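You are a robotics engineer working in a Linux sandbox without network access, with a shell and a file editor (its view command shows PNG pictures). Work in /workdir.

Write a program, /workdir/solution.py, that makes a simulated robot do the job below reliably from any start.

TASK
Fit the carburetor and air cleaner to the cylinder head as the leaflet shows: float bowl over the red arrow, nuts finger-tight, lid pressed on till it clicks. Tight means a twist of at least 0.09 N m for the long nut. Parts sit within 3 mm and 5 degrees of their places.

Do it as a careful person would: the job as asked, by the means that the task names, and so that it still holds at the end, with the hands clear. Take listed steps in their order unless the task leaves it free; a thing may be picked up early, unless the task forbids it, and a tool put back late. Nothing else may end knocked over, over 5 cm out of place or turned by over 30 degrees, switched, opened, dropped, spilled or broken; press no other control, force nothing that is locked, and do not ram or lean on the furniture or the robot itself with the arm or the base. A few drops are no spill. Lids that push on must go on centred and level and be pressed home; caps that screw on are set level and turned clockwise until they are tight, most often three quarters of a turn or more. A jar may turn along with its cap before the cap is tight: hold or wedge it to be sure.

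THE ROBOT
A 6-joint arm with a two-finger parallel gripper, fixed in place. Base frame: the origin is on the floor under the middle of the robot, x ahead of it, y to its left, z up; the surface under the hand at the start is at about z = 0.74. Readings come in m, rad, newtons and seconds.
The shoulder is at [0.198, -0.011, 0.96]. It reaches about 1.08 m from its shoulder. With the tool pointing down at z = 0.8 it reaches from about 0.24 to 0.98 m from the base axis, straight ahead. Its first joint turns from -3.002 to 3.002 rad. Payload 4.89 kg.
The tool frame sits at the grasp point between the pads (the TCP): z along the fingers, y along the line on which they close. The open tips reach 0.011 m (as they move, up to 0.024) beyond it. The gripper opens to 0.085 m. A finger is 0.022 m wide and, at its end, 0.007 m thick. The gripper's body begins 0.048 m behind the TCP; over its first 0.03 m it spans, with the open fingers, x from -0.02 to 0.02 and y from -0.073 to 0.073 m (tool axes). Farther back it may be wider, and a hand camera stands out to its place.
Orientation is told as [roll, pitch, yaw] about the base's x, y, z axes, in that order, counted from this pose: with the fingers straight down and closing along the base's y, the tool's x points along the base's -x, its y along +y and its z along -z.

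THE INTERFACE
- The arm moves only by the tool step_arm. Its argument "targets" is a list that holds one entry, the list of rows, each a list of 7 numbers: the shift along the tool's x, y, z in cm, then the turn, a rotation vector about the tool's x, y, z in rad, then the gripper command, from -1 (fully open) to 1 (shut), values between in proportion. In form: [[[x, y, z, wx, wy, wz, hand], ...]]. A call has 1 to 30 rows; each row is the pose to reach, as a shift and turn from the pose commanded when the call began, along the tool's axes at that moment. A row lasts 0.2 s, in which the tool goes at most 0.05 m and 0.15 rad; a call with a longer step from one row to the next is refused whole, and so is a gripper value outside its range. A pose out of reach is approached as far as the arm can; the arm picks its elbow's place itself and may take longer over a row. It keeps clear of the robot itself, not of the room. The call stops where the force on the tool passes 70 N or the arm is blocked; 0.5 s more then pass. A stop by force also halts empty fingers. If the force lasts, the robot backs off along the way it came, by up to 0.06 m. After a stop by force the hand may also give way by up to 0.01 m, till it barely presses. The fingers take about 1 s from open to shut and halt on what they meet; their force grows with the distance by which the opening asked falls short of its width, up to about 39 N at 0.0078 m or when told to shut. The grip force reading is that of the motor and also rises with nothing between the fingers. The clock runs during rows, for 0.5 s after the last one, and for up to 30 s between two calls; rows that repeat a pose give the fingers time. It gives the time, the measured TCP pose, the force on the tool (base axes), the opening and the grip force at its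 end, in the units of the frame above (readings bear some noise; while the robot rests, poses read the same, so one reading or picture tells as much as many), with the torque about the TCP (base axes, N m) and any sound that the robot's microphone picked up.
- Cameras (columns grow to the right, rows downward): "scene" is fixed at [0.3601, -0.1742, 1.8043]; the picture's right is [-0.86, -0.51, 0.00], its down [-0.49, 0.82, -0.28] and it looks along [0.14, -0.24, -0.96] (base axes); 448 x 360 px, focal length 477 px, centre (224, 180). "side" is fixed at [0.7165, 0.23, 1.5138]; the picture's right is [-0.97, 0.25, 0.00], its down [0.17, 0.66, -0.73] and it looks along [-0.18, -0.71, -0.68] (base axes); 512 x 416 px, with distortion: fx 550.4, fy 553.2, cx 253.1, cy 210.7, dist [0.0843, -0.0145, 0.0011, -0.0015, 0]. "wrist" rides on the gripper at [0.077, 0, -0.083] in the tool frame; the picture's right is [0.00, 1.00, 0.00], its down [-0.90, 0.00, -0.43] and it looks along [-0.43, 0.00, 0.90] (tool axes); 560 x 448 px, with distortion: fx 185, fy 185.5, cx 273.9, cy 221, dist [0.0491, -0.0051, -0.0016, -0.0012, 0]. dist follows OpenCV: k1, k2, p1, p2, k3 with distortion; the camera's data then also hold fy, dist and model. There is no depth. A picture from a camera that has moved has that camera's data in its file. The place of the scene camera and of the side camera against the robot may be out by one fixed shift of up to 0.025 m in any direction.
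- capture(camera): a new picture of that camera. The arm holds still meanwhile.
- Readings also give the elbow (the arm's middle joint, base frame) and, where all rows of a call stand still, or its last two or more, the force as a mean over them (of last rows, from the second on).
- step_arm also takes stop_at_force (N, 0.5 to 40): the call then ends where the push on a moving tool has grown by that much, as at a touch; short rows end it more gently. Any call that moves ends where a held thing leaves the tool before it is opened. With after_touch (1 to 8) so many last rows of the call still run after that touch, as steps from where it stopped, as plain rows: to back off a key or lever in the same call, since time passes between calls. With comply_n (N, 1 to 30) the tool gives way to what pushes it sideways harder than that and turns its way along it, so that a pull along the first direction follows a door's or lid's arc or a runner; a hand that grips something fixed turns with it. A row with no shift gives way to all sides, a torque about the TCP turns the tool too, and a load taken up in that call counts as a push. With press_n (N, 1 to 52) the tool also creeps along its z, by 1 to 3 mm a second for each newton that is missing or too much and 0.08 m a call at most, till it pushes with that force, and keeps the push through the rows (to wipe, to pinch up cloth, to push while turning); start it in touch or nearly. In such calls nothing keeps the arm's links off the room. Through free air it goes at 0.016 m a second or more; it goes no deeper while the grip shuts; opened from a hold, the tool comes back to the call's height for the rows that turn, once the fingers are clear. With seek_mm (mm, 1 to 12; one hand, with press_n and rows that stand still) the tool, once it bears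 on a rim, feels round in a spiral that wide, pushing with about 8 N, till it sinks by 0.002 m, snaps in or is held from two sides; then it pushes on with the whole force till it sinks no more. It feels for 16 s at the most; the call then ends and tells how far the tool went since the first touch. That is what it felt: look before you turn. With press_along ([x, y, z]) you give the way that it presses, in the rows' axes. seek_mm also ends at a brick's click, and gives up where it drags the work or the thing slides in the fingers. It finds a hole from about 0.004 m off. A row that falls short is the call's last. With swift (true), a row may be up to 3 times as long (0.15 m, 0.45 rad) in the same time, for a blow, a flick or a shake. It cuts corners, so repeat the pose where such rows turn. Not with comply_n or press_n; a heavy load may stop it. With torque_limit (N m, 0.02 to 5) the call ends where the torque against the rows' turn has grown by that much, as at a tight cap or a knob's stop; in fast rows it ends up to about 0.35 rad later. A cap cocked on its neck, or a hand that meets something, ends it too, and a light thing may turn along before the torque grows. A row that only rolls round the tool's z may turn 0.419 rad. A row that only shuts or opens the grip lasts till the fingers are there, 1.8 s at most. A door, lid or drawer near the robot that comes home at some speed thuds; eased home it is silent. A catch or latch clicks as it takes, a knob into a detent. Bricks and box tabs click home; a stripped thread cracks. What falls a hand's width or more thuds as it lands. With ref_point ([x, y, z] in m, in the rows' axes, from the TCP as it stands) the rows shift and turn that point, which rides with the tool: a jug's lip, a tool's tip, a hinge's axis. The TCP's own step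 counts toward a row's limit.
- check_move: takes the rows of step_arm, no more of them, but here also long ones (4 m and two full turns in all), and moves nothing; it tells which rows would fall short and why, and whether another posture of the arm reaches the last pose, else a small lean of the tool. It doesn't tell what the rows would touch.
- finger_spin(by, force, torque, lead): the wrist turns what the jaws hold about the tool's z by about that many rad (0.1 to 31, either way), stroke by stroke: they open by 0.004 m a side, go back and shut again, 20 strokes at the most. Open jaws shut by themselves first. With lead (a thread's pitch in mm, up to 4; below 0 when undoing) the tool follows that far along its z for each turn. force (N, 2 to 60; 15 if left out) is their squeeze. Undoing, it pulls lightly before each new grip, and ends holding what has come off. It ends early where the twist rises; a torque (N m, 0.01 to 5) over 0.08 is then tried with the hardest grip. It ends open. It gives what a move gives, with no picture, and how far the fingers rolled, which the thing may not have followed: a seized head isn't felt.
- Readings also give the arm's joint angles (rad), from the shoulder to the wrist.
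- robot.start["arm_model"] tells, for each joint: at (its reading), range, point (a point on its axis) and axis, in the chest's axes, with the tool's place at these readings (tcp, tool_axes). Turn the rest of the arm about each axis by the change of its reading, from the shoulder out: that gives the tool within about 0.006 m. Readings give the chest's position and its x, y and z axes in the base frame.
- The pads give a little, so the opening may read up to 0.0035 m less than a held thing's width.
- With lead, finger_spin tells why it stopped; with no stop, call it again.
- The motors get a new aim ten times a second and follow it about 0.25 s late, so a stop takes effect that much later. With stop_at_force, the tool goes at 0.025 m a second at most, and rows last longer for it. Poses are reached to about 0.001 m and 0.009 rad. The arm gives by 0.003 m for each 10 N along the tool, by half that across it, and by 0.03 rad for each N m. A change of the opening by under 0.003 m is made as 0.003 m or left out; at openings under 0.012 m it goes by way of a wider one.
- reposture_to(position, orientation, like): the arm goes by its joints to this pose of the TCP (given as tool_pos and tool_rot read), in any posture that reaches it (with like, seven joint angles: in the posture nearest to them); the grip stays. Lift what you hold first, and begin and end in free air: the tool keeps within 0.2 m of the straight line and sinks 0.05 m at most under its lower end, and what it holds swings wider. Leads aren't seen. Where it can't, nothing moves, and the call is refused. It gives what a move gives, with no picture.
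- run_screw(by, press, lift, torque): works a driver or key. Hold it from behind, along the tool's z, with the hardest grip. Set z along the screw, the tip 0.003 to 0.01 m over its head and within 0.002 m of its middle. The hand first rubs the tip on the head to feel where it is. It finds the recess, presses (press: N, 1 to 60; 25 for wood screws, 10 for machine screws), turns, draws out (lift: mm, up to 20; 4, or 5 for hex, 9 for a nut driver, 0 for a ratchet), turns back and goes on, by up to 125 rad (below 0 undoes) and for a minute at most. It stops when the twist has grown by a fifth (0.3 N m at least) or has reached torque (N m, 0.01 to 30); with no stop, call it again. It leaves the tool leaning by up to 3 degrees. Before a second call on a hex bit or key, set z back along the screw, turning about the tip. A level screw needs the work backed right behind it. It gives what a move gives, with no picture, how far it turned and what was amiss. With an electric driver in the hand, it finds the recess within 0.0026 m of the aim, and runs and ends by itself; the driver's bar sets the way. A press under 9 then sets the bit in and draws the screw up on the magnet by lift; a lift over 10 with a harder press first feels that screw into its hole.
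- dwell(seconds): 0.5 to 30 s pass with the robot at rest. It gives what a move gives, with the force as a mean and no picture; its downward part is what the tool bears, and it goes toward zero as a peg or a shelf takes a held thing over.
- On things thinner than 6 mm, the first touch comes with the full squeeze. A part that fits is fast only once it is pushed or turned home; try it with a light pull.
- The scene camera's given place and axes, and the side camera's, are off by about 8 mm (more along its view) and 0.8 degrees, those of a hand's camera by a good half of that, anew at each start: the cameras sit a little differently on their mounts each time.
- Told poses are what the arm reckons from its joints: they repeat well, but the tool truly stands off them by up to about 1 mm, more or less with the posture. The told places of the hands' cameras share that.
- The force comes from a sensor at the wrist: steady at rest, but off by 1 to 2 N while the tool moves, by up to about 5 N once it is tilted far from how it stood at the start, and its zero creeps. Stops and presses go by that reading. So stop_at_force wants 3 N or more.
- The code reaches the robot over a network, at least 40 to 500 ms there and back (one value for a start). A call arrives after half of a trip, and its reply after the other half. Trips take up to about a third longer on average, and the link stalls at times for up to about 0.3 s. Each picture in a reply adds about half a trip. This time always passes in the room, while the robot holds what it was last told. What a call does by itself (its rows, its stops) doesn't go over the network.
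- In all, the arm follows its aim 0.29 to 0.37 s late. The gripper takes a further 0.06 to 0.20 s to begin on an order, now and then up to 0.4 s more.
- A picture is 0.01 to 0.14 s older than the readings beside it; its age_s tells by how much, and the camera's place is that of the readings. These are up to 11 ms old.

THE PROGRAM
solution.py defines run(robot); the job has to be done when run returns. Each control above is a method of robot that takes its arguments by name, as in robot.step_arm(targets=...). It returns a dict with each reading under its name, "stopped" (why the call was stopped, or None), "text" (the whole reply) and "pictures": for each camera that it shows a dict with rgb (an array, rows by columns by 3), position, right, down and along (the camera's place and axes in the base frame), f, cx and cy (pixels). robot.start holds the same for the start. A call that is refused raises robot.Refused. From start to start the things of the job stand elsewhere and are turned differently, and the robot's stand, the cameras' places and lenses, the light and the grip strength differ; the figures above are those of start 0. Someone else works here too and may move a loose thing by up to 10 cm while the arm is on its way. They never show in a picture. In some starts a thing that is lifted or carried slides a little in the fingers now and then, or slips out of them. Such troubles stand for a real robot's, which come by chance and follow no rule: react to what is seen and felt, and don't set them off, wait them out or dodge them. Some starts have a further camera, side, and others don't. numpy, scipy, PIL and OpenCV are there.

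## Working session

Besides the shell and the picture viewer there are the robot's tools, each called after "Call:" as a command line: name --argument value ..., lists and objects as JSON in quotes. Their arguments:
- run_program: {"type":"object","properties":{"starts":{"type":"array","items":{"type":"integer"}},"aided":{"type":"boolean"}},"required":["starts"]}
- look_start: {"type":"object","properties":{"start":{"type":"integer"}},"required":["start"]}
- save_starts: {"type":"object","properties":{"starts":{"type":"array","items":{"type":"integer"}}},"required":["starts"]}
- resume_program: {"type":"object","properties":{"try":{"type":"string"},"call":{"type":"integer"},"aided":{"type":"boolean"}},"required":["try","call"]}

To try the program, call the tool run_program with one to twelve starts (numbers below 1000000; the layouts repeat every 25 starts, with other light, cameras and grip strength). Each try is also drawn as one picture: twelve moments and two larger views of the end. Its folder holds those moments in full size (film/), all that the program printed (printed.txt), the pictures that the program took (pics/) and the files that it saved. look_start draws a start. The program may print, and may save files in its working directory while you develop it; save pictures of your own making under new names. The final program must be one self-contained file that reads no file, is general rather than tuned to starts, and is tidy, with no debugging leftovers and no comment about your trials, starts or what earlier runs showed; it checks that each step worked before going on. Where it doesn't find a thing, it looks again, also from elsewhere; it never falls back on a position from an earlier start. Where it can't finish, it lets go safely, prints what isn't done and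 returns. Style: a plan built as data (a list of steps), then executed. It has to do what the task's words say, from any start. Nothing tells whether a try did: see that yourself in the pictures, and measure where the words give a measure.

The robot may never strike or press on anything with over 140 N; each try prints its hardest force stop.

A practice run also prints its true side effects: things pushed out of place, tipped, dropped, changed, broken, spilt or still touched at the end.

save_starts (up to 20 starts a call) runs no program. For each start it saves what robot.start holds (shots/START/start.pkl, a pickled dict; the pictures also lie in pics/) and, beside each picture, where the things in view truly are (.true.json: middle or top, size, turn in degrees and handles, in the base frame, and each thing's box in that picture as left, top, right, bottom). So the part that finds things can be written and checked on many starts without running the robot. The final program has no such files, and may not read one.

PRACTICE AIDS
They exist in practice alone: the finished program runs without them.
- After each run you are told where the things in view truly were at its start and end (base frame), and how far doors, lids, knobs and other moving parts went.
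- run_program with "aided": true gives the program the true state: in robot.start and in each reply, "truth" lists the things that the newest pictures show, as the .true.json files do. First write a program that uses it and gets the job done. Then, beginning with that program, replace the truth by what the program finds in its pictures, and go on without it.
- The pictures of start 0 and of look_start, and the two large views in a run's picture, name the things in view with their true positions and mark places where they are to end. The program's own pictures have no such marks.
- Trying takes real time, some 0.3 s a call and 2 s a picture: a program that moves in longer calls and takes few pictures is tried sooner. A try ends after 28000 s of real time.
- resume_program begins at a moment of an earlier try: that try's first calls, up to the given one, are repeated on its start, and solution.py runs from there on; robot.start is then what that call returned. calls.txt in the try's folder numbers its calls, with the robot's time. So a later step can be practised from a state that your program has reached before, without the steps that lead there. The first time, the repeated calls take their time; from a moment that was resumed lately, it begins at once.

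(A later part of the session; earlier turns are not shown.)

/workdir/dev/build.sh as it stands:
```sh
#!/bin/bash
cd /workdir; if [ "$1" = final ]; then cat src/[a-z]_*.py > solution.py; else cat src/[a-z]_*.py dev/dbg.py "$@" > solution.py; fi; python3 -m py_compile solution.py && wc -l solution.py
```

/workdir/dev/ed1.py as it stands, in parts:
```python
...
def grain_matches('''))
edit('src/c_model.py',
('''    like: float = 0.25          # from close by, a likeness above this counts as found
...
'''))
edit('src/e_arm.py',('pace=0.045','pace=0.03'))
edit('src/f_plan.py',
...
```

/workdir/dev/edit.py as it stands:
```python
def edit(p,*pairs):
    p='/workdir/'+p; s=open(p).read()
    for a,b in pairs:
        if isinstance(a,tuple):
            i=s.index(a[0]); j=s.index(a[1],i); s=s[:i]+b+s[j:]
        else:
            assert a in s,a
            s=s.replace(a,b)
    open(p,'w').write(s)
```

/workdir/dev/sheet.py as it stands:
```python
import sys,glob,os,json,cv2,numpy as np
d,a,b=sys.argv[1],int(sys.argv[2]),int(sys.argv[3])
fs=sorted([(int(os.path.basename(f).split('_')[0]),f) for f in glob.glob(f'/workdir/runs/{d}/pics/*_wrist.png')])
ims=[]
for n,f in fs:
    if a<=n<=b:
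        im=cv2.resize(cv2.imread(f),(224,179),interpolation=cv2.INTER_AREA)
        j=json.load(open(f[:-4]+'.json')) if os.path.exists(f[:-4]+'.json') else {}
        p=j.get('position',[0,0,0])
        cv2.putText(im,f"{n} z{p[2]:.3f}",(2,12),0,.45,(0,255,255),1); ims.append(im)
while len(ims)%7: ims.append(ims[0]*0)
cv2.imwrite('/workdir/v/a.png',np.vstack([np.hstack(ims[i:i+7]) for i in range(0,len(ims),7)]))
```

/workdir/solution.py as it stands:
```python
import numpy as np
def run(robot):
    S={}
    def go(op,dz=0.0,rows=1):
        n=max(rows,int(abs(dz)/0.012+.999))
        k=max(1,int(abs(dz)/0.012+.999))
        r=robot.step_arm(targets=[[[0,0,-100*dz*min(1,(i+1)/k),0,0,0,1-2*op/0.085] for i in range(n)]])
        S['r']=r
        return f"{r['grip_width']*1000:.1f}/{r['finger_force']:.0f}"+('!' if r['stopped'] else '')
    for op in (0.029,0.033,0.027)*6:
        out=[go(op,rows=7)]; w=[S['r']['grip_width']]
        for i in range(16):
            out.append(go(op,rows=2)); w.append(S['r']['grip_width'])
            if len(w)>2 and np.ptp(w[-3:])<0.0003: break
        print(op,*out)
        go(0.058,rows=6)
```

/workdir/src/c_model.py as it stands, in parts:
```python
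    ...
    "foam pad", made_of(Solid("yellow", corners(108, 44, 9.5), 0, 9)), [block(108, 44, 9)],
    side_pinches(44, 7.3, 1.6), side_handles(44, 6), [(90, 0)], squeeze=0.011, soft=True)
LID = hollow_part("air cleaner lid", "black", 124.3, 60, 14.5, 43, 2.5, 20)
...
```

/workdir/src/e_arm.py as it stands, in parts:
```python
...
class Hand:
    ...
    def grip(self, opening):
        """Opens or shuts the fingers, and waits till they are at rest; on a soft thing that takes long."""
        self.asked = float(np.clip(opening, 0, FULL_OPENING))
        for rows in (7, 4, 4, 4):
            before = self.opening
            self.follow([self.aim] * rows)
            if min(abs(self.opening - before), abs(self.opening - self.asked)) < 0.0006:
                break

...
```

```bash
cd /workdir && python3 - <<'E'
exec(open('/workdir/dev/edit.py').read())
edit('src/c_model.py',("squeeze=0.011, soft=True","squeeze=0.016, soft=True"))
edit('src/e_arm.py',('''and waits till they are at rest; on a soft thing that takes long."""''','''and waits till they are at rest; on a soft thing they may swing for a while."""'''),
('''        for rows in (7, 4, 4, 4):
''','''        for rows in [7] + [4] * 10:
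'''),
('''            if min(abs(self.opening - before), abs(self.opening - self.asked)) < 0.0006:
''','''            if abs(self.opening - before) < 0.0006 or (abs(self.opening - self.asked) < 0.0006 and not self.gripping):
'''))
E
dev/build.sh final; awk 'length>120' solution.py
for f in runs/05[5-9]*/dbg.txt runs/06[0-3]*/dbg.txt; do grep -H -B5 "recover \(air cleaner\|insul\|spacer\|carbur\).* held" $f | grep "grip\|left the\|recover\|hold" | cut -c6-150; done | grep -v 058_start401 | head -90
```

```text
1967 solution.py
055_start206/dbg.txt-[634s p73]    hold (0.2 -0.1) -0.015 share 0.49 0.50 n=196 TRUE (-1.0 -0.6 2.8) tilt 1
055_start206/dbg.txt-[644s p74]    hold (0.3 -0.1) -0.016 share 0.48 0.49 n=196 TRUE (-0.7 -0.1 2.6) tilt 1
055_start206/dbg.txt:[652s p74]   recover spacer plate held (714.2 350.8 907.7)
056_start302/dbg.txt-[381s p41]    grip 0.0508 -> 0.0587 35.2 [0.1, 0.2, -0.2]
056_start302/dbg.txt-[384s p43]    hold (0.0 -0.0) 0.000 share 0.71 0.71 n=507 TRUE (1.7 -13.3 27.0) tilt 0
056_start302/dbg.txt-[386s p43]     reply: stopped in row 5: the held thing left the to   (-51.2 76.1 152.1) [0.3, -0.3, -0.6] 0.0504
056_start302/dbg.txt:[386s p43]   recover carburetor held (691.6 200.8 947.8)
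056_start302/dbg.txt-[837s p76]    grip 0.0483 -> 0.0528 17.1 [0.4, -0.7, 0.0]
056_start302/dbg.txt-[839s p77]     reply: stopped in row 5: the held thing left the to   (163.4 -119.7 44.9) [0.4, -0.2, -1.3] 0.0488
056_start302/dbg.txt:[839s p77]   recover air cleaner base held (495.8 -13.2 811.3)
056_start302/dbg.txt-[966s p85]    grip 0.0483 -> 0.0528 16.9 [-0.2, -0.6, 1.3]
056_start302/dbg.txt-[970s p87]    hold (-0.1 -0.1) -0.000 share 0.75 0.76 n=342 TRUE (0.6 0.0 6.0) tilt 0
056_start302/dbg.txt-[977s p87]     reply: stopped in row 15: the held thing left the t thud  (76.4 -120.5 149.2) [-0.2, -1.2, -0.3] 0.048
056_start302/dbg.txt:[977s p87]   recover air cleaner base held (495.0 74.0 915.5)
056_start302/dbg.txt-[2064s p154]    grip 0.056 -> 0.0601 17.1 [-0.9, -0.4, -0.5]
056_start302/dbg.txt-[2067s p156]    hold (-0.1 0.1) 0.001 share 0.92 0.92 n=99 TRUE (-2.0 0.2 22.2) tilt 0
056_start302/dbg.txt-[2074s p156]     reply: stopped in row 6: the held thing left the to thud  (254.1 67.4 240.4) [0.1, -1.1, -1.4] 0.0561
056_start302/dbg.txt:[2074s p156]   recover air cleaner lid held (682.0 -104.4 1020.4)
056_start314/dbg.txt-[745s p84]    grip 0.0483 -> 0.0528 25.2 [2.2, 0.0, 0.3]
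056_start314/dbg.txt-[747s p86]    hold (-0.0 -0.1) -0.000 share 0.86 0.86 n=355 TRUE (0.2 -1.0 7.4) tilt 0
056_start314/dbg.txt-[752s p86]     reply: stopped in row 6: the held thing left the to thud  (91.1 -112.4 157.8) [1.5, -1.0, 0.7] 0.0472
056_start314/dbg.txt:[752s p86]   recover air cleaner base held (601.8 207.6 922.4)
057_start308/dbg.txt-[200s p26]    grip 0.0548 -> 0.0587 18.1 [0.1, 0.2, 0.1]
057_start308/dbg.txt-[201s p27]     reply: stopped in row 5: the held thing left the to   (-344.1 48.5 45.4) [0.0, 0.6, 0.0] 0.054
057_start308/dbg.txt:[201s p27]   recover insulator block held (663.4 691.4 807.8)
057_start310/dbg.txt-[543s p65]    grip 0.0483 -> 0.0528 17.9 [-1.0, -0.3, -0.2]
057_start310/dbg.txt-[545s p67]    hold (-0.1 0.0) -0.001 share 0.73 0.73 n=341 TRUE (0.4 -0.8 7.5) tilt 0
057_start310/dbg.txt-[553s p67]     reply: stopped in row 4: the held thing left the to   (6.7 -18.4 163.5) [-0.7, -0.4, -0.4] 0.0472
057_start310/dbg.txt:[553s p67]   recover air cleaner base held (699.1 -285.0 929.0)
057_start310/dbg.txt-[1440s p130]    grip 0.056 -> 0.06 18.3 [-1.3, 1.1, 0.1]
057_start310/dbg.txt-[1442s p131]     reply: stopped in row 6: the held thing left the to   (465.2 165.7 44.7) [-1.4, 0.8, -0.3] 0.056
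057_start310/dbg.txt:[1442s p131]   recover air cleaner lid held (505.7 -738.8 822.6)
057_start322/dbg.txt-[498s p57]    grip 0.0483 -> 0.0528 19.1 [1.0, 1.2, -0.7]
057_start322/dbg.txt-[500s p59]    hold (-0.1 -0.0) -0.002 share 0.80 0.80 n=352 TRUE (-0.9 -1.4 7.1) tilt 0
057_start322/dbg.txt-[510s p59]     reply: stopped in row 4: the held thing left the to thud  (74.6 -106.2 155.6) [0.7, 0.5, -0.5] 0.0485
057_start322/dbg.txt:[510s p59]   recover air cleaner base held (483.4 -305.9 921.0)
057_start323/dbg.txt-[412s p52]    hold (-2.7 -1.7) -0.085 share 0.69 0.71 n=198 TWIST [ 1.4 -4.9 -9.2] TRUE (0.2 -0.9 3.1) tilt 5
057_start323/dbg.txt-[420s p53]    hold (-2.2 -1.1) -0.086 share 0.60 0.73 n=198 TWIST [  2.2  -4.9 -11.1] TRUE (0.3 0.2 2.9) tilt 5
057_start323/dbg.txt:[427s p53]   recover carburetor gasket held (645.5 -363.8 882.6)
061_start414/dbg.txt-[322s p41]    grip 0.0508 -> 0.0589 28.4 [-0.1, 0.7, -1.2]
061_start414/dbg.txt-[324s p42]     reply: stopped in row 5: the held thing left the to   (52.0 136.8 45.2) [-0.2, -0.7, -1.4] 0.0483
061_start414/dbg.txt:[324s p42]   recover carburetor held (850.9 247.2 839.7)
061_start414/dbg.txt-[589s p66]    grip 0.0483 -> 0.0529 18.9 [0.0, -1.0, -1.7]
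061_start414/dbg.txt-[591s p68]    hold (-0.0 -0.1) -0.000 share 0.81 0.81 n=359 TRUE (0.5 0.0 6.9) tilt 0
061_start414/dbg.txt-[600s p68]     reply: stopped in row 5: the held thing left the to thud  (40.7 -91.3 164.2) [-0.5, -1.9, -0.8] 0.0473
061_start414/dbg.txt:[600s p68]   recover air cleaner base held (623.1 259.2 930.0)
061_start418/dbg.txt-[1268s p108]    grip 0.056 -> 0.0599 19.5 [0.4, 0.4, 1.3]
061_start418/dbg.txt-[1270s p110]    hold (-0.0 0.1) 0.000 share 0.85 0.85 n=101 TRUE (0.1 0.0 23.2) tilt 0
061_start418/dbg.txt-[1273s p110]     reply: stopped in row 4: the held thing left the to   (373.7 127.2 140.6) [0.5, 0.1, 0.1] 0.0559
061_start418/dbg.txt:[1273s p110]   recover air cleaner lid held (842.2 -223.0 917.9)
063_start421/dbg.txt-[529s p59]    grip 0.0548 -> 0.0588 18.6 [-0.1, 0.5, 0.3]
063_start421/dbg.txt-[531s p60]     reply: stopped in row 5: the held thing left the to   (-174.8 152.0 58.6) [-0.1, 0.2, -0.2] 0.0544
063_start421/dbg.txt:[531s p60]   recover spacer plate held (716.1 -25.4 815.3)
063_start423/dbg.txt-[1451s p108]    grip 0.056 -> 0.0598 19.2 [-0.1, 0.1, -0.1]
063_start423/dbg.txt-[1454s p110]    hold (-0.1 0.2) -0.001 share 0.75 0.76 n=81 TRUE (1.0 -0.3 21.9) tilt 0
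063_start423/dbg.txt-[1461s p110]     reply: stopped in row 4: the held thing left the to thud  (342.2 100.9 239.1) [-0.3, 0.0, -0.8] 0.056
063_start423/dbg.txt:[1461s p110]   recover air cleaner lid held (475.9 -674.3 1020.2)
063_start423/dbg.txt-[1735s p127]    grip 0.056 -> 0.0598 18.8 [0.4, 0.8, -0.1]
063_start423/dbg.txt-[1738s p129]    hold (-0.1 0.1) -0.003 share 0.81 0.81 n=127 TRUE (-0.1 0.5 22.1) tilt 0
063_start423/dbg.txt-[1742s p129]     reply: stopped in row 10: the held thing left the t thud, thud  (377.8 26.6 241.3) [0.2, 0.5, -1.4] 0.056
063_start423/dbg.txt:[1742s p129]   recover air cleaner lid held (398.3 -649.9 1020.2)
063_start431/dbg.txt-[191s p24]    grip 0.0548 -> 0.0588 19.4 [-0.6, 0.4, 0.6]
063_start431/dbg.txt-[193s p25]     reply: stopped in row 6: the held thing left the to   (-64.8 -184.2 45.1) [-0.5, -0.4, -0.3] 0.0543
063_start431/dbg.txt:[193s p25]   recover insulator block held (531.3 414.9 807.6)
063_start431/dbg.txt-[1590s p130]    grip 0.056 -> 0.0599 19.2 [0.1, 0.1, 0.4]
063_start431/dbg.txt-[1592s p132]    hold (-0.0 0.1) -0.000 share 0.84 0.84 n=139 TRUE (-0.1 0.4 22.3) tilt 0
063_start431/dbg.txt-[1598s p132]     reply: stopped in row 6: the held thing left the to thud  (211.9 94.0 240.9) [0.4, 0.0, -0.1] 0.0552
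063_start431/dbg.txt:[1598s p132]   recover air cleaner lid held (809.4 138.3 1019.7)
063_start436/dbg.txt-[1234s p117]    grip 0.056 -> 0.06 19.1 [0.0, -0.4, 0.4]
063_start436/dbg.txt-[1236s p118]     reply: stopped in row 6: the held thing left the to   (322.5 157.2 45.6) [-0.3, -0.3, 0.2] 0.0556
063_start436/dbg.txt:[1236s p118]   recover air cleaner lid held (808.7 353.7 824.8)
```

```bash
cd /workdir && ls runs/065_start519/pics | grep -c png; ls runs/065_start519/pics | grep png | cut -d_ -f1 | sort -n | tr '\n' ' '; echo; grep -n finger_spin runs/065_start519/calls.txt | tr '\n' ' '; python3 dev/sheet.py 065_start519 20 330
```

```text
165
000 000 000 002 005 008 011 013 016 018 021 023 026 030 033 036 039 045 049 051 056 083 086 089 094 099 105 108 111 115 124 133 142 151 161 177 185 192 200 215 217 221 226 232 235 237 242 250 259 267 275 289 296 302 307 311 318 322 328 344 346 350 354 358 363 367 369 373 389 395 402 406 410 418 435 437 440 445 451 454 456 460 468 477 485 493 510 512 515 517 522 525 528 531 539 547 555 564 572 589 592 596 601 605 610 615 618 620 625 633 642 650 664 666 681 683 687 693 697 701 706 709 711 714 722 729 736 744 758 760 776 778 781 785 790 793 795 799 811 815 818 821 825 830 833 835 839 848 852 854 857 859 864 868 870 874 883 892 901 911 924 928 930 939 941 
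623:623 1002.5 s finger_spin 624:624 1063.3 s finger_spin 625:625 1097.0 s finger_spin 713:713 1313.8 s finger_spin 714:714 1374.3 s finger_spin 715:715 1407.6 s finger_spin 
```

View /workdir/v/a.png

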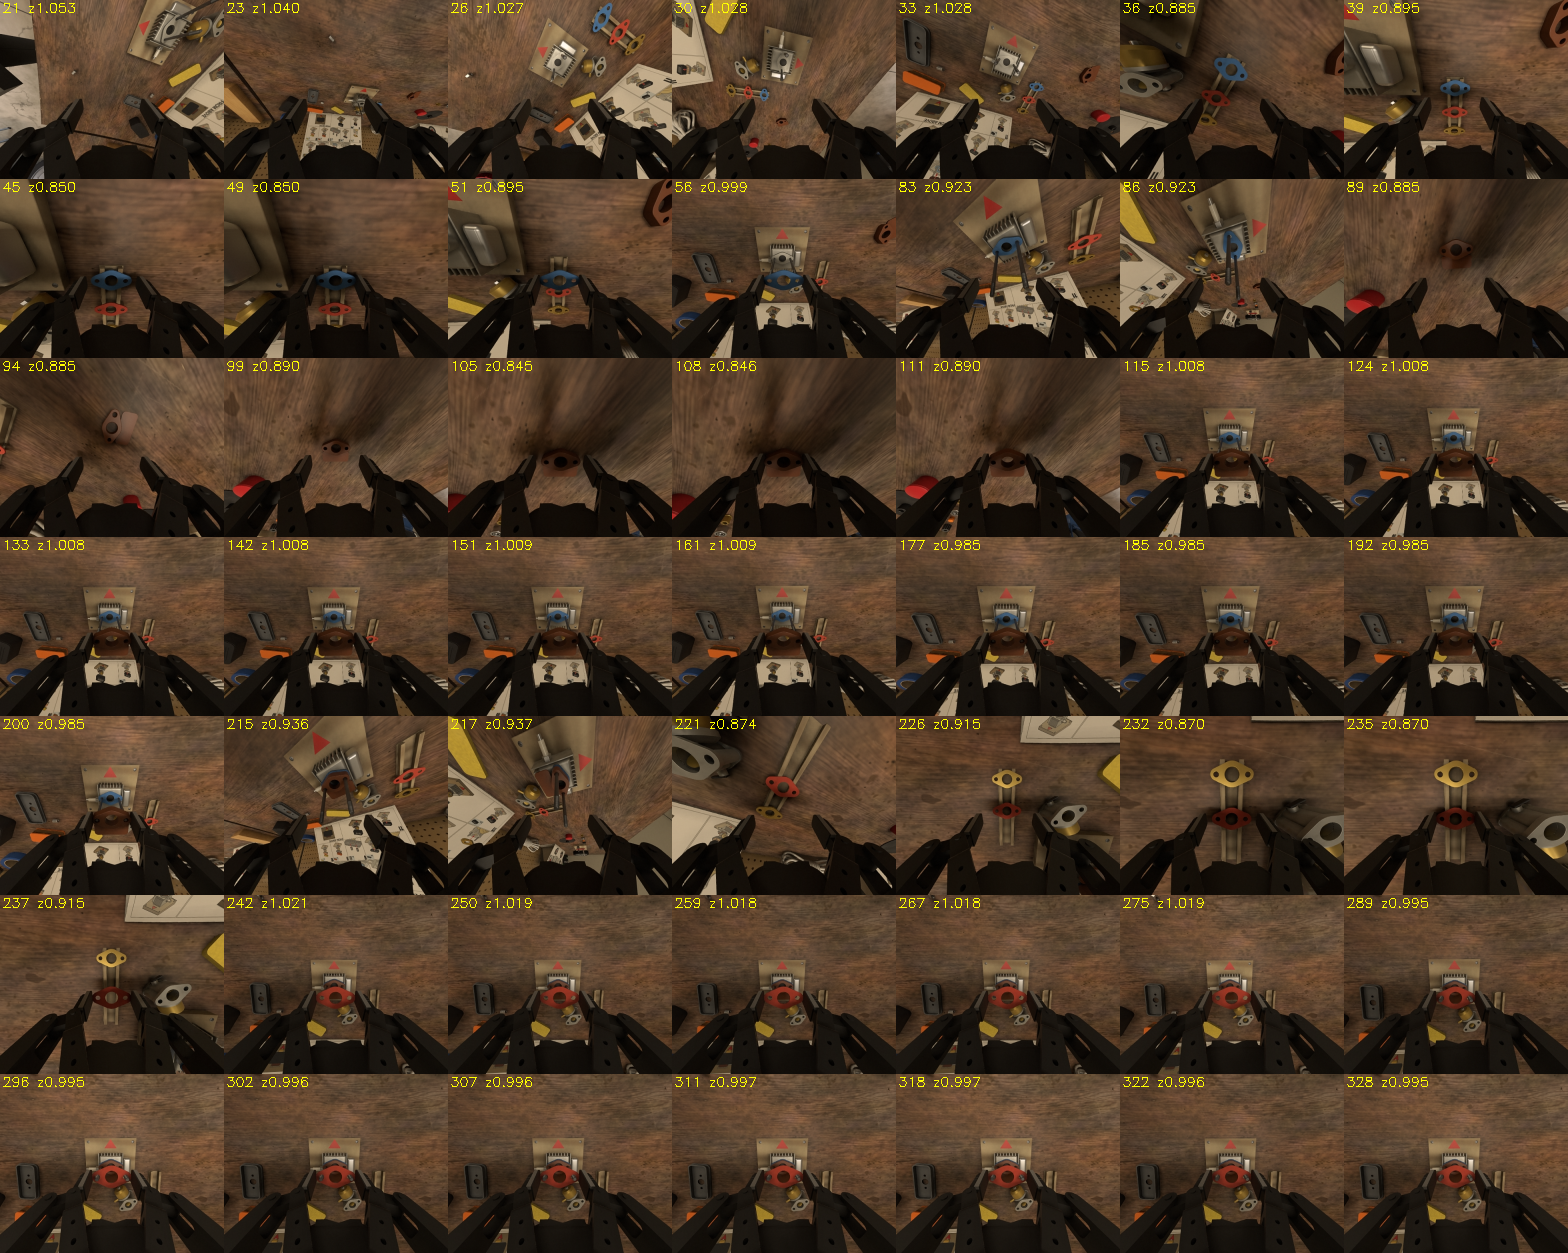

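Call:
run_program --starts '[1013,1014,1015,1016,1017,1018,1019,1020,1021,1022,1023,1024]' --aided false

```text
start 1013: the program ran to its end; ended at 1987 s after 781 calls; force stops 0; side effects: none; picture: runs/070_start1013/film.png
truly, at the start (base frame, m): port gasket middle [0.773, -0.223, 0.755], turned -136.0 degrees; insulator block middle [0.713, -0.376, 0.747], turned 110.0 degrees; carburetor gasket middle [0.818, -0.27, 0.755], turned -136.0 degrees; carburetor middle [0.744, -0.04, 0.766], turned 18.0 degrees; spacer plate middle [0.864, -0.316, 0.756], turned -136.0 degrees; air cleaner base middle [0.523, -0.469, 0.746], turned 88.0 degrees; pleated filter middle [0.638, -0.546, 0.754], turned -103.0 degrees; foam pad middle [0.394, -0.296, 0.744], turned -142.0 degrees; long nut middle [0.431, -0.541, 0.747], turned -161.0 degrees; long nut middle [0.335, -0.426, 0.747], turned 75.0 degrees; air cleaner lid middle [0.501, -0.629, 0.761], turned 125.0 degrees
truly, at the end (base frame, m): port gasket middle [0.647, -0.294, 0.805], turned -134.0 degrees; insulator block middle [0.656, -0.302, 0.812], turned -134.0 degrees; carburetor gasket middle [0.647, -0.294, 0.82], turned -135.0 degrees; carburetor middle [0.636, -0.287, 0.847], turned -136.0 degrees; spacer plate middle [0.647, -0.293, 0.875], turned -135.0 degrees; air cleaner base middle [0.647, -0.294, 0.883], turned -135.0 degrees; pleated filter middle [0.647, -0.294, 0.895], turned 45.0 degrees; foam pad middle [0.647, -0.294, 0.913], turned 45.0 degrees; long nut middle [0.662, -0.278, 0.89], turned 89.0 degrees; long nut middle [0.632, -0.309, 0.89], turned 93.0 degrees; air cleaner lid middle [0.647, -0.294, 0.902], turned -135.0 degrees; gasket stand middle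 [0.818, -0.269, 0.747], turned -136.0 degrees; carburetor leaflet middle [0.837, -0.581, 0.873], turned -137.0 degrees
port gasket: fitted
insulator block: fitted
carburetor gasket: fitted
carburetor: fitted
spacer plate: fitted
air cleaner base: it slipped in the fingers
air cleaner base: it slipped in the fingers
air cleaner base: fitted
long nut: fitted
long nut: fitted
pleated filter: fitted
foam pad: fitted
air cleaner lid: it slipped in the fingers
air cleaner lid: fitted

start 1014: the program ran to its end; ended at 1446 s after 641 calls; force stops 0; side effects: none; picture: runs/070_start1014/film.png
truly, at the start (base frame, m): port gasket middle [0.771, 0.479, 0.755], turned -114.0 degrees; insulator block middle [0.587, 0.471, 0.747], turned -44.0 degrees; carburetor gasket middle [0.83, 0.452, 0.755], turned -114.0 degrees; carburetor middle [0.844, 0.237, 0.766], turned -50.0 degrees; spacer plate middle [0.889, 0.426, 0.756], turned -114.0 degrees; air cleaner base middle [0.595, 0.19, 0.746], turned -82.0 degrees; pleated filter middle [0.84, -0.159, 0.754], turned 172.0 degrees; foam pad middle [0.799, 0.065, 0.744], turned 156.0 degrees; long nut middle [0.784, -0.037, 0.747], turned -106.0 degrees; long nut middle [0.654, 0.068, 0.747], turned -157.0 degrees; air cleaner lid middle [0.593, -0.087, 0.761], turned -175.0 degrees
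truly, at the end (base frame, m): port gasket middle [0.715, 0.299, 0.805], turned -90.0 degrees; insulator block middle [0.728, 0.3, 0.812], turned -91.0 degrees; carburetor gasket middle [0.716, 0.3, 0.82], turned -92.0 degrees; carburetor middle [0.703, 0.297, 0.847], turned -90.0 degrees; spacer plate middle [0.715, 0.3, 0.875], turned 89.0 degrees; air cleaner base middle [0.715, 0.3, 0.883], turned 90.0 degrees; pleated filter middle [0.715, 0.3, 0.895], turned -89.0 degrees; foam pad middle [0.715, 0.302, 0.913], turned -90.0 degrees; long nut middle [0.715, 0.278, 0.89], turned 169.0 degrees; long nut middle [0.715, 0.321, 0.89], turned 153.0 degrees; air cleaner lid middle [0.715, 0.3, 0.902], turned -90.0 degrees; gasket stand middle [0.83, 0.453, 0.747], turned -114.0 degrees; carburetor leaflet middle [1.062, 0.212, 0.873], turned -91.0 degrees
port gasket: fitted
insulator block: fitted
carburetor gasket: fitted
carburetor: fitted
spacer plate: fitted
air cleaner base: fitted
long nut: fitted
long nut: fitted
pleated filter: fitted
foam pad: fitted
air cleaner lid: fitted

start 1015: the program ran to its end; ended at 1358 s after 606 calls; force stops 0; side effects: none; picture: runs/070_start1015/film.png
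truly, at the start (base frame, m): port gasket middle [0.701, -0.355, 0.755], turned -153.0 degrees; insulator block middle [0.577, -0.29, 0.747], turned -17.0 degrees; carburetor gasket middle [0.73, -0.412, 0.755], turned -153.0 degrees; carburetor middle [0.518, -0.647, 0.766], turned 30.0 degrees; spacer plate middle [0.759, -0.47, 0.756], turned -153.0 degrees; air cleaner base middle [0.328, -0.644, 0.746], turned 12.0 degrees; pleated filter middle [0.415, -0.328, 0.754], turned -167.0 degrees; foam pad middle [0.505, -0.886, 0.744], turned 97.0 degrees; long nut middle [0.481, -0.573, 0.747], turned 134.0 degrees; long nut middle [0.357, -0.773, 0.747], turned -164.0 degrees; air cleaner lid middle [0.216, -0.823, 0.761], turned -65.0 degrees
truly, at the end (base frame, m): port gasket middle [0.541, -0.47, 0.805], turned -135.0 degrees; insulator block middle [0.549, -0.479, 0.812], turned -136.0 degrees; carburetor gasket middle [0.541, -0.471, 0.82], turned -134.0 degrees; carburetor middle [0.531, -0.464, 0.847], turned -135.0 degrees; spacer plate middle [0.542, -0.471, 0.875], turned -135.0 degrees; air cleaner base middle [0.541, -0.47, 0.883], turned -135.0 degrees; pleated filter middle [0.541, -0.471, 0.895], turned 45.0 degrees; foam pad middle [0.541, -0.47, 0.913], turned -135.0 degrees; long nut middle [0.526, -0.485, 0.89], turned 95.0 degrees; long nut middle [0.556, -0.455, 0.89], turned -176.0 degrees; air cleaner lid middle [0.541, -0.47, 0.902], turned -135.0 degrees; gasket stand middle [0.73, -0.412, 0.747], turned -153.0 degrees; carburetor leaflet middle [0.748, -0.695, 0.873], turned -139.0 degrees
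port gasket: fitted
insulator block: fitted
carburetor gasket: fitted
carburetor: fitted
spacer plate: fitted
air cleaner base: fitted
long nut: fitted
long nut: fitted
pleated filter: fitted
foam pad: fitted
air cleaner lid: fitted

start 1016: the program ran to its end; ended at 2895 s after 1027 calls; force stops 0; side effects: none; picture: runs/070_start1016/film.png
truly, at the start (base frame, m): port gasket middle [0.604, 0.558, 0.755], turned -82.0 degrees; insulator block middle [0.468, 0.536, 0.747], turned -24.0 degrees; carburetor gasket middle [0.669, 0.567, 0.755], turned -82.0 degrees; carburetor middle [0.499, 0.695, 0.766], turned 37.0 degrees; spacer plate middle [0.733, 0.576, 0.756], turned -82.0 degrees; air cleaner base middle [0.52, 0.25, 0.746], turned 131.0 degrees; pleated filter middle [0.746, 0.324, 0.754], turned -60.0 degrees; foam pad middle [0.579, -0.081, 0.744], turned 47.0 degrees; long nut middle [0.549, 0.115, 0.747], turned -48.0 degrees; long nut middle [0.669, 0.279, 0.747], turned 44.0 degrees; air cleaner lid middle [0.729, 0.03, 0.761], turned 4.0 degrees
truly, at the end (base frame, m): port gasket middle [0.565, 0.4, 0.805], turned -90.0 degrees; insulator block middle [0.577, 0.4, 0.812], turned -90.0 degrees; carburetor gasket middle [0.565, 0.4, 0.82], turned -91.0 degrees; carburetor middle [0.552, 0.397, 0.847], turned -90.0 degrees; spacer plate middle [0.565, 0.4, 0.875], turned -91.0 degrees; air cleaner base middle [0.565, 0.4, 0.883], turned -91.0 degrees; pleated filter middle [0.565, 0.401, 0.895], turned 89.0 degrees; foam pad middle [0.565, 0.4, 0.913], turned 90.0 degrees; long nut middle [0.565, 0.422, 0.89], turned 152.0 degrees; long nut middle [0.565, 0.379, 0.89], turned -25.0 degrees; air cleaner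 lid middle [0.565, 0.4, 0.902], turned 89.0 degrees; gasket stand middle [0.668, 0.567, 0.747], turned -82.0 degrees; carburetor leaflet middle [0.909, 0.32, 0.873], turned -90.0 degrees
port gasket: fitted
insulator block: fitted
carburetor gasket: fitted
carburetor: fitted
spacer plate: fitted
air cleaner base: it is no longer where it was seen
air cleaner base: fitted
long nut: fitted
long nut: it cannot be reached
long nut: fitted
pleated filter: fitted
foam pad: fitted
air cleaner lid: fitted

start 1017: the program ran to its end; ended at 1709 s after 696 calls; force stops 0; side effects: none; picture: runs/070_start1017/film.png
truly, at the start (base frame, m): port gasket middle [0.819, -0.284, 0.755], turned -161.0 degrees; insulator block middle [0.763, -0.536, 0.747], turned 26.0 degrees; carburetor gasket middle [0.84, -0.346, 0.755], turned -161.0 degrees; carburetor middle [0.635, -0.36, 0.766], turned 149.0 degrees; spacer plate middle [0.861, -0.407, 0.756], turned -161.0 degrees; air cleaner base middle [0.409, -0.592, 0.746], turned -39.0 degrees; pleated filter middle [0.267, -0.646, 0.754], turned 178.0 degrees; foam pad middle [0.612, -0.592, 0.744], turned -23.0 degrees; long nut middle [0.855, -0.575, 0.747], turned 131.0 degrees; long nut middle [0.597, -0.742, 0.747], turned -22.0 degrees; air cleaner lid middle [0.547, -0.908, 0.761], turned -126.0 degrees
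truly, at the end (base frame, m): port gasket middle [0.682, -0.47, 0.805], turned -135.0 degrees; insulator block middle [0.691, -0.479, 0.812], turned -135.0 degrees; carburetor gasket middle [0.682, -0.47, 0.82], turned -135.0 degrees; carburetor middle [0.671, -0.464, 0.847], turned -135.0 degrees; spacer plate middle [0.682, -0.471, 0.875], turned -135.0 degrees; air cleaner base middle [0.682, -0.471, 0.883], turned -135.0 degrees; pleated filter middle [0.681, -0.471, 0.895], turned 45.0 degrees; foam pad middle [0.682, -0.471, 0.913], turned 45.0 degrees; long nut middle [0.667, -0.485, 0.89], turned 127.0 degrees; long nut middle [0.698, -0.455, 0.89], turned 93.0 degrees; air cleaner lid middle [0.682, -0.471, 0.902], turned -135.0 degrees; gasket stand middle [0.84, -0.345, 0.747], turned -161.0 degrees; carburetor leaflet middle [0.869, -0.77, 0.873], turned -135.0 degrees
port gasket: fitted
insulator block: fitted
carburetor gasket: fitted
carburetor: fitted
spacer plate: fitted
air cleaner base: fitted
long nut: fitted
long nut: fitted
pleated filter: fitted
foam pad: fitted
air cleaner lid: fitted

start 1018: the program ran to its end; ended at 1427 s after 565 calls; force stops 0; side effects: none; picture: runs/070_start1018/film.png
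truly, at the start (base frame, m): port gasket middle [0.725, 0.297, 0.755], turned -59.0 degrees; insulator block middle [0.582, 0.239, 0.747], turned 170.0 degrees; carburetor gasket middle [0.781, 0.331, 0.755], turned -59.0 degrees; carburetor middle [0.828, 0.12, 0.766], turned -157.0 degrees; spacer plate middle [0.836, 0.364, 0.756], turned -59.0 degrees; air cleaner base middle [0.768, 0.013, 0.746], turned -9.0 degrees; pleated filter middle [0.529, -0.251, 0.754], turned 154.0 degrees; foam pad middle [0.546, -0.11, 0.744], turned 68.0 degrees; long nut middle [0.531, -0.018, 0.747], turned -163.0 degrees; long nut middle [0.636, -0.115, 0.747], turned 172.0 degrees; air cleaner lid middle [0.89, -0.237, 0.761], turned -52.0 degrees
truly, at the end (base frame, m): port gasket middle [0.715, 0.15, 0.805], turned -90.0 degrees; insulator block middle [0.727, 0.15, 0.812], turned -90.0 degrees; carburetor gasket middle [0.715, 0.15, 0.82], turned -90.0 degrees; carburetor middle [0.702, 0.147, 0.847], turned -90.0 degrees; spacer plate middle [0.715, 0.15, 0.875], turned -90.0 degrees; air cleaner base middle [0.715, 0.15, 0.883], turned 90.0 degrees; pleated filter middle [0.714, 0.15, 0.895], turned -90.0 degrees; foam pad middle [0.714, 0.15, 0.913], turned -90.0 degrees; long nut middle [0.715, 0.172, 0.89], turned 65.0 degrees; long nut middle [0.715, 0.129, 0.89], turned 138.0 degrees; air cleaner lid middle [0.715, 0.15, 0.902], turned 90.0 degrees; gasket stand middle [0.781, 0.33, 0.747], turned -59.0 degrees; carburetor leaflet middle [1.059, 0.07, 0.873], turned -90.0 degrees
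port gasket: fitted
insulator block: fitted
carburetor gasket: fitted
carburetor: fitted
spacer plate: fitted
air cleaner base: fitted
long nut: it slipped in the fingers
long nut: fitted
long nut: fitted
pleated filter: fitted
foam pad: fitted
air cleaner lid: fitted

start 1019: the program ran to its end; ended at 1501 s after 538 calls; force stops 0; side effects: none; picture: runs/070_start1019/film.png
truly, at the start (base frame, m): port gasket middle [0.859, -0.223, 0.755], turned -133.0 degrees; insulator block middle [0.894, -0.035, 0.747], turned -15.0 degrees; carburetor gasket middle [0.906, -0.268, 0.755], turned -133.0 degrees; carburetor middle [0.826, -0.341, 0.766], turned -102.0 degrees; spacer plate middle [0.953, -0.312, 0.756], turned -133.0 degrees; air cleaner base middle [0.572, -0.53, 0.746], turned -50.0 degrees; pleated filter middle [0.672, -0.6, 0.754], turned -146.0 degrees; foam pad middle [0.787, -0.484, 0.744], turned 11.0 degrees; long nut middle [0.394, -0.269, 0.747], turned -166.0 degrees; long nut middle [0.652, -0.521, 0.747], turned -131.0 degrees; air cleaner lid middle [0.532, -0.689, 0.761], turned -81.0 degrees
truly, at the end (base frame, m): port gasket middle [0.718, -0.293, 0.805], turned -135.0 degrees; insulator block middle [0.727, -0.302, 0.812], turned -135.0 degrees; carburetor gasket middle [0.718, -0.294, 0.82], turned 45.0 degrees; carburetor middle [0.707, -0.286, 0.847], turned -136.0 degrees; spacer plate middle [0.718, -0.293, 0.875], turned 45.0 degrees; air cleaner base middle [0.718, -0.293, 0.883], turned 45.0 degrees; pleated filter middle [0.718, -0.294, 0.895], turned -135.0 degrees; foam pad middle [0.718, -0.293, 0.913], turned 45.0 degrees; long nut middle [0.733, -0.278, 0.89], turned 108.0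 degrees; long nut middle [0.703, -0.309, 0.89], turned 128.0 degrees; air cleaner lid middle [0.718, -0.293, 0.902], turned 45.0 degrees; gasket stand middle [0.906, -0.268, 0.747], turned -133.0 degrees; carburetor leaflet middle [0.904, -0.593, 0.873], turned -135.0 degrees
port gasket: fitted
insulator block: fitted
carburetor gasket: fitted
carburetor: fitted
spacer plate: fitted
air cleaner base: fitted
long nut: fitted
long nut: fitted
pleated filter: fitted
foam pad: fitted
air cleaner lid: fitted

start 1020: the program ran to its end; ended at 1712 s after 638 calls; force stops 0; side effects: none; picture: runs/070_start1020/film.png
truly, at the start (base frame, m): port gasket middle [0.724, -0.268, 0.755], turned -113.0 degrees; insulator block middle [0.942, -0.276, 0.747], turned 127.0 degrees; carburetor gasket middle [0.783, -0.294, 0.755], turned -113.0 degrees; carburetor middle [1.004, -0.36, 0.766], turned 109.0 degrees; spacer plate middle [0.843, -0.32, 0.756], turned -113.0 degrees; air cleaner base middle [0.489, -0.389, 0.746], turned 21.0 degrees; pleated filter middle [0.418, -0.826, 0.754], turned 8.0 degrees; foam pad middle [0.302, -0.61, 0.744], turned -127.0 degrees; long nut middle [0.33, -0.516, 0.747], turned -147.0 degrees; long nut middle [0.566, -0.773, 0.747], turned -86.0 degrees; air cleaner lid middle [0.538, -0.625, 0.761], turned 60.0 degrees; gasket stand middle [0.783, -0.294, 0.747], turned -113.0 degrees
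truly, at the end (base frame, m): port gasket middle [0.647, -0.435, 0.805], turned -135.0 degrees; insulator block middle [0.656, -0.443, 0.812], turned -136.0 degrees; carburetor gasket middle [0.647, -0.435, 0.82], turned -134.0 degrees; carburetor middle [0.636, -0.428, 0.847], turned -135.0 degrees; spacer plate middle [0.647, -0.435, 0.875], turned -135.0 degrees; air cleaner base middle [0.647, -0.435, 0.883], turned -135.0 degrees; pleated filter middle [0.646, -0.435, 0.895], turned -135.0 degrees; foam pad middle [0.646, -0.436, 0.913], turned -135.0 degrees; long nut middle [0.662, -0.42, 0.89], turned 95.0 degrees; long nut middle [0.632, -0.45, 0.89], turned 129.0 degrees; air cleaner lid middle [0.647, -0.435, 0.902], turned 45.0 degrees; gasket stand middle [0.783, -0.294, 0.747], turned -113.0 degrees; carburetor leaflet middle [0.861, -0.659, 0.873], turned -138.0 degrees
port gasket: fitted
insulator block: fitted
carburetor gasket: fitted
carburetor: fitted
spacer plate: fitted
air cleaner base: fitted
long nut: fitted
long nut: it is no longer where it was seen
long nut: fitted
pleated filter: fitted
foam pad: fitted
air cleaner lid: fitted

start 1021: the program ran to its end; ended at 1255 s after 562 calls; force stops 0; side effects: none; picture: runs/070_start1021/film.png
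truly, at the start (base frame, m): port gasket middle [0.59, -0.051, 0.755], turned -78.0 degrees; insulator block middle [0.372, -0.173, 0.747], turned -65.0 degrees; carburetor gasket middle [0.653, -0.038, 0.755], turned -78.0 degrees; carburetor middle [0.504, 0.158, 0.766], turned 136.0 degrees; spacer plate middle [0.717, -0.025, 0.756], turned -78.0 degrees; air cleaner base middle [0.411, -0.467, 0.746], turned 142.0 degrees; pleated filter middle [0.705, -0.538, 0.754], turned -170.0 degrees; foam pad middle [0.693, -0.423, 0.744], turned 172.0 degrees; long nut middle [0.536, -0.386, 0.747], turned -64.0 degrees; long nut middle [0.722, -0.613, 0.747], turned 115.0 degrees; air cleaner lid middle [0.689, -0.194, 0.761], turned -71.0 degrees
truly, at the end (base frame, m): port gasket middle [0.565, -0.2, 0.805], turned -89.0 degrees; insulator block middle [0.578, -0.2, 0.812], turned -90.0 degrees; carburetor gasket middle [0.566, -0.2, 0.82], turned -90.0 degrees; carburetor middle [0.553, -0.203, 0.847], turned -90.0 degrees; spacer plate middle [0.566, -0.2, 0.875], turned -90.0 degrees; air cleaner base middle [0.565, -0.201, 0.883], turned 89.0 degrees; pleated filter middle [0.565, -0.2, 0.895], turned 90.0 degrees; foam pad middle [0.564, -0.199, 0.913], turned 90.0 degrees; long nut middle [0.565, -0.178, 0.89], turned 7.0 degrees; long nut middle [0.565, -0.221, 0.89], turned -146.0 degrees; air cleaner lid middle [0.565, -0.201, 0.902], turned -90.0 degrees; gasket stand middle [0.653, -0.038, 0.747], turned -78.0 degrees; carburetor leaflet middle [0.907, -0.285, 0.873], turned -92.0 degrees
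port gasket: fitted
insulator block: fitted
carburetor gasket: fitted
carburetor: fitted
spacer plate: fitted
air cleaner base: fitted
long nut: fitted
long nut: fitted
pleated filter: fitted
foam pad: fitted
air cleaner lid: fitted

start 1022: the program ran to its end; ended at 1468 s after 545 calls; force stops 0; side effects: none; picture: runs/070_start1022/film.png
truly, at the start (base frame, m): port gasket middle [0.591, -0.175, 0.755], turned -98.0 degrees; insulator block middle [0.667, -0.009, 0.747], turned 58.0 degrees; carburetor gasket middle [0.656, -0.185, 0.755], turned -98.0 degrees; carburetor middle [0.863, -0.161, 0.766], turned 49.0 degrees; spacer plate middle [0.72, -0.194, 0.756], turned -98.0 degrees; air cleaner base middle [0.176, -0.555, 0.746], turned 9.0 degrees; pleated filter middle [0.36, -0.746, 0.754], turned -127.0 degrees; foam pad middle [0.499, -0.394, 0.744], turned 137.0 degrees; long nut middle [0.412, -0.434, 0.747], turned -107.0 degrees; long nut middle [0.46, -0.477, 0.747], turned -27.0 degrees; air cleaner lid middle [0.551, -0.589, 0.761], turned -132.0 degrees
truly, at the end (base frame, m): port gasket middle [0.612, -0.329, 0.805], turned -134.0 degrees; insulator block middle [0.62, -0.338, 0.812], turned -135.0 degrees; carburetor gasket middle [0.612, -0.328, 0.82], turned -135.0 degrees; carburetor middle [0.601, -0.322, 0.847], turned -135.0 degrees; spacer plate middle [0.612, -0.329, 0.875], turned -136.0 degrees; air cleaner base middle [0.611, -0.329, 0.883], turned -134.0 degrees; pleated filter middle [0.612, -0.328, 0.895], turned 46.0 degrees; foam pad middle [0.612, -0.328, 0.913], turned 45.0 degrees; long nut middle [0.627, -0.314, 0.89], turned 63.0 degrees; long nut middle [0.596, -0.344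, 0.89], turned 97.0 degrees; air cleaner lid middle [0.611, -0.329, 0.902], turned 46.0 degrees; gasket stand middle [0.655, -0.185, 0.747], turned -98.0 degrees; carburetor leaflet middle [0.828, -0.578, 0.873], turned -131.0 degrees
port gasket: fitted
insulator block: fitted
carburetor gasket: fitted
carburetor: fitted
spacer plate: fitted
air cleaner base: fitted
long nut: fitted
long nut: fitted
pleated filter: fitted
foam pad: fitted
air cleaner lid: fitted

start 1023: the program ran to its end; ended at 1424 s after 549 calls; force stops 0; side effects: none; picture: runs/070_start1023/film.png
truly, at the start (base frame, m): port gasket middle [0.75, -0.255, 0.755], turned -106.0 degrees; insulator block middle [1.002, -0.176, 0.747], turned 71.0 degrees; carburetor gasket middle [0.812, -0.273, 0.755], turned -106.0 degrees; carburetor middle [0.715, -0.126, 0.766], turned 7.0 degrees; spacer plate middle [0.875, -0.29, 0.756], turned -106.0 degrees; air cleaner base middle [0.577, -0.497, 0.746], turned -27.0 degrees; pleated filter middle [0.332, -0.671, 0.754], turned -41.0 degrees; foam pad middle [0.762, -0.449, 0.744], turned -32.0 degrees; long nut middle [0.437, -0.358, 0.747], turned -22.0 degrees; long nut middle [0.316, -0.511, 0.747], turned 31.0 degrees; air cleaner lid middle [0.499, -0.811, 0.761], turned -170.0 degrees
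truly, at the end (base frame, m): port gasket middle [0.648, -0.364, 0.805], turned -135.0 degrees; insulator block middle [0.655, -0.373, 0.812], turned -135.0 degrees; carburetor gasket middle [0.647, -0.364, 0.82], turned -135.0 degrees; carburetor middle [0.636, -0.358, 0.847], turned -135.0 degrees; spacer plate middle [0.647, -0.365, 0.875], turned -136.0 degrees; air cleaner base middle [0.647, -0.364, 0.883], turned 45.0 degrees; pleated filter middle [0.646, -0.365, 0.895], turned 45.0 degrees; foam pad middle [0.647, -0.364, 0.913], turned 45.0 degrees; long nut middle [0.662, -0.349, 0.89], turned 90.0 degrees; long nut middle [0.632, -0.379, 0.89], turned 108.0 degrees; air cleaner lid middle [0.647, -0.364, 0.902], turned 44.0 degrees; gasket stand middle [0.812, -0.273, 0.747], turned -106.0 degrees; carburetor leaflet middle [0.858, -0.639, 0.873], turned -137.0 degrees
port gasket: fitted
insulator block: fitted
carburetor gasket: fitted
carburetor: fitted
spacer plate: fitted
air cleaner base: fitted
long nut: fitted
long nut: fitted
pleated filter: fitted
foam pad: fitted
air cleaner lid: fitted

start 1024: the program ran to its end; ended at 1436 s after 587 calls; force stops 0; side effects: none; picture: runs/070_start1024/film.png
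truly, at the start (base frame, m): port gasket middle [0.62, 0.177, 0.755], turned -96.0 degrees; insulator block middle [0.496, 0.203, 0.747], turned -60.0 degrees; carburetor gasket middle [0.684, 0.17, 0.755], turned -96.0 degrees; carburetor middle [0.691, 0.273, 0.766], turned -157.0 degrees; spacer plate middle [0.749, 0.163, 0.756], turned -96.0 degrees; air cleaner base middle [0.418, -0.132, 0.746], turned -173.0 degrees; pleated filter middle [0.502, -0.426, 0.754], turned -37.0 degrees; foam pad middle [0.728, -0.161, 0.744], turned 38.0 degrees; long nut middle [0.735, -0.525, 0.747], turned -74.0 degrees; long nut middle [0.422, -0.228, 0.747], turned -148.0 degrees; air cleaner lid middle [0.674, -0.338, 0.761], turned 149.0 degrees
truly, at the end (base frame, m): port gasket middle [0.565, 0.0, 0.805], turned -90.0 degrees; insulator block middle [0.577, -0.001, 0.812], turned -90.0 degrees; carburetor gasket middle [0.565, 0.0, 0.82], turned -90.0 degrees; carburetor middle [0.553, -0.003, 0.847], turned -90.0 degrees; spacer plate middle [0.565, 0.0, 0.875], turned -90.0 degrees; air cleaner base middle [0.565, 0.0, 0.883], turned 89.0 degrees; pleated filter middle [0.565, 0.0, 0.895], turned -91.0 degrees; foam pad middle [0.565, -0.001, 0.913], turned -90.0 degrees; long nut middle [0.565, -0.022, 0.89], turned -113.0 degrees; long nut middle [0.565, 0.021, 0.89], turned 18.0 degrees; air cleaner lid middle [0.565, 0.0, 0.902], turned 89.0 degrees; gasket stand middle [0.684, 0.17, 0.747], turned -96.0 degrees; carburetor leaflet middle [0.911, -0.074, 0.873], turned -90.0 degrees
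port gasket: fitted
insulator block: fitted
carburetor gasket: fitted
carburetor: fitted
spacer plate: fitted
air cleaner base: fitted
long nut: fitted
long nut: fitted
pleated filter: fitted
foam pad: fitted
air cleaner lid: fitted
```

```bash
cd /workdir && cp solution.py v/solution_070.py; grep -n finger_spin runs/070_start1016/calls.txt | tr '\n' ' '; ls runs/070_start1016/pics | grep wrist.png | cut -d_ -f1 | sort -n | tr '\n' ' '
```

```text
384:384 760.4 s finger_spin 385:385 820.7 s finger_spin 386:386 854.7 s finger_spin 897:897 2557.7 s finger_spin 898:898 2617.8 s finger_spin 899:899 2651.1 s finger_spin 000 002 005 007 010 012 015 017 020 022 025 028 030 034 039 045 049 051 056 084 087 090 095 097 103 106 109 113 129 146 148 152 156 162 165 167 172 198 200 204 208 213 218 221 223 228 244 251 259 277 279 283 287 292 295 297 301 318 320 323 327 333 337 342 345 347 352 369 371 375 380 385 389 394 398 400 404 419 421 436 439 443 448 452 458 463 466 468 473 488 490 492 494 496 500 505 508 523 528 531 534 538 542 547 552 556 560 563 565 567 569 571 573 575 577 579 581 583 586 588 592 596 601 605 610 614 620 624 628 632 637 642 646 650 654 659 664 668 672 674 676 678 680 682 684 687 689 691 693 695 697 699 703 707 711 715 721 725 729 731 732 734 735 736 740 742 743 745 747 749 751 753 755 757 759 761 763 765 767 769 771 775 780 784 788 793 797 802 807 811 815 820 824 829 834 838 842 844 846 848 850 852 854 856 858 860 862 864 866 868 872 876 880 885 890 894 898 899 900 904 905 906 911 915 919 924 929 932 934 939 953 955 969 971 974 978 983 986 989 993 1004 1008 1010 1013 1017 1022 1025 1027 1031 1040 1045 1047 1050 1052 1057 1060 1062 1066 1078 1082 1084 1093 1095 
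```

View /workdir/runs/070_start1016/film.png

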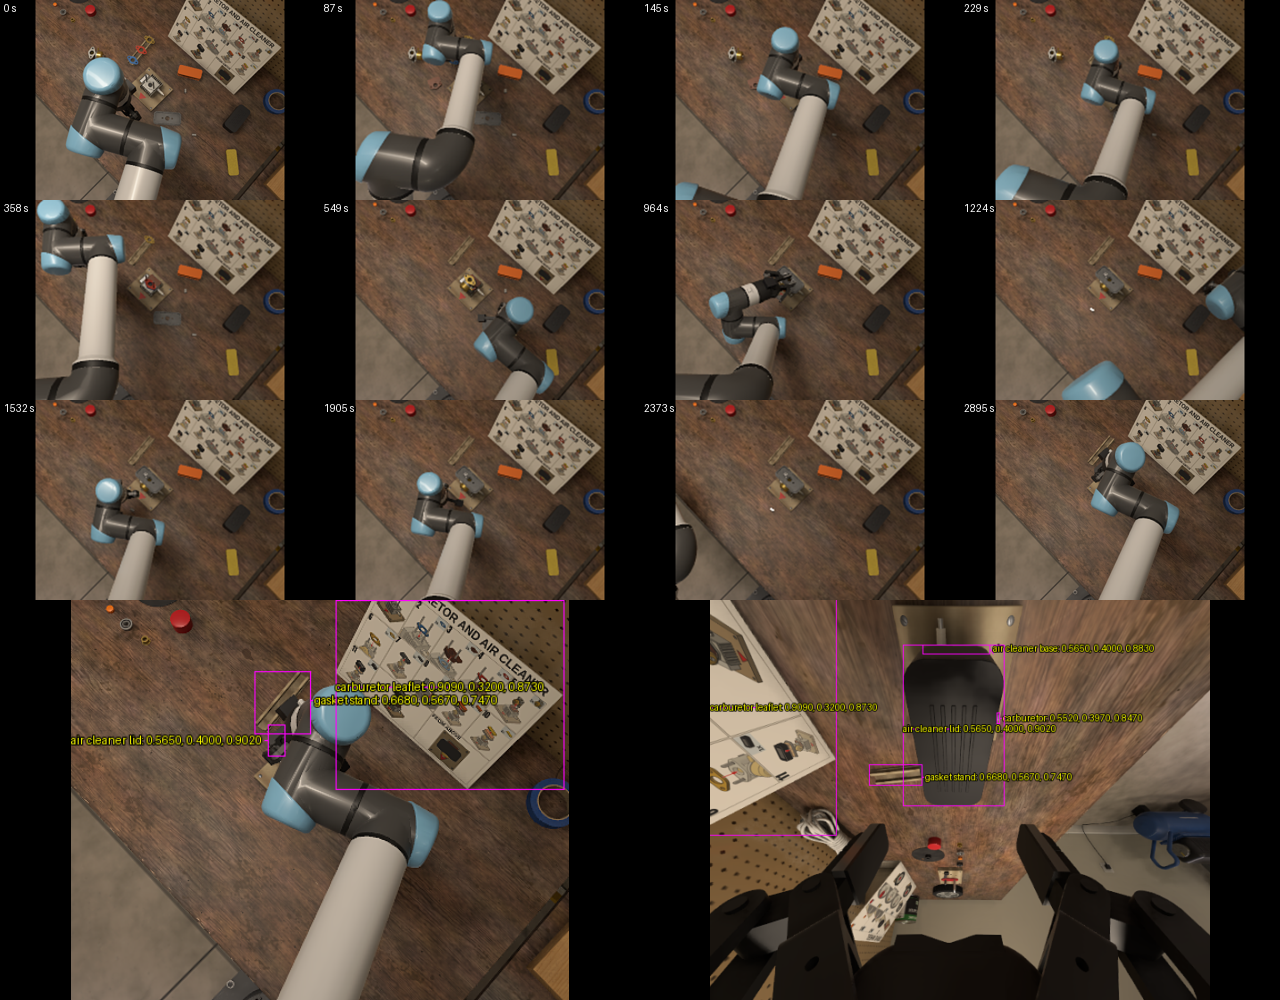

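```bash
cd /workdir && python3 dev/sheet.py 070_start1016 443 660 && cp v/a.png v/b.png && python3 dev/sheet.py 070_start1016 699 955
```

```text
(no output)
```

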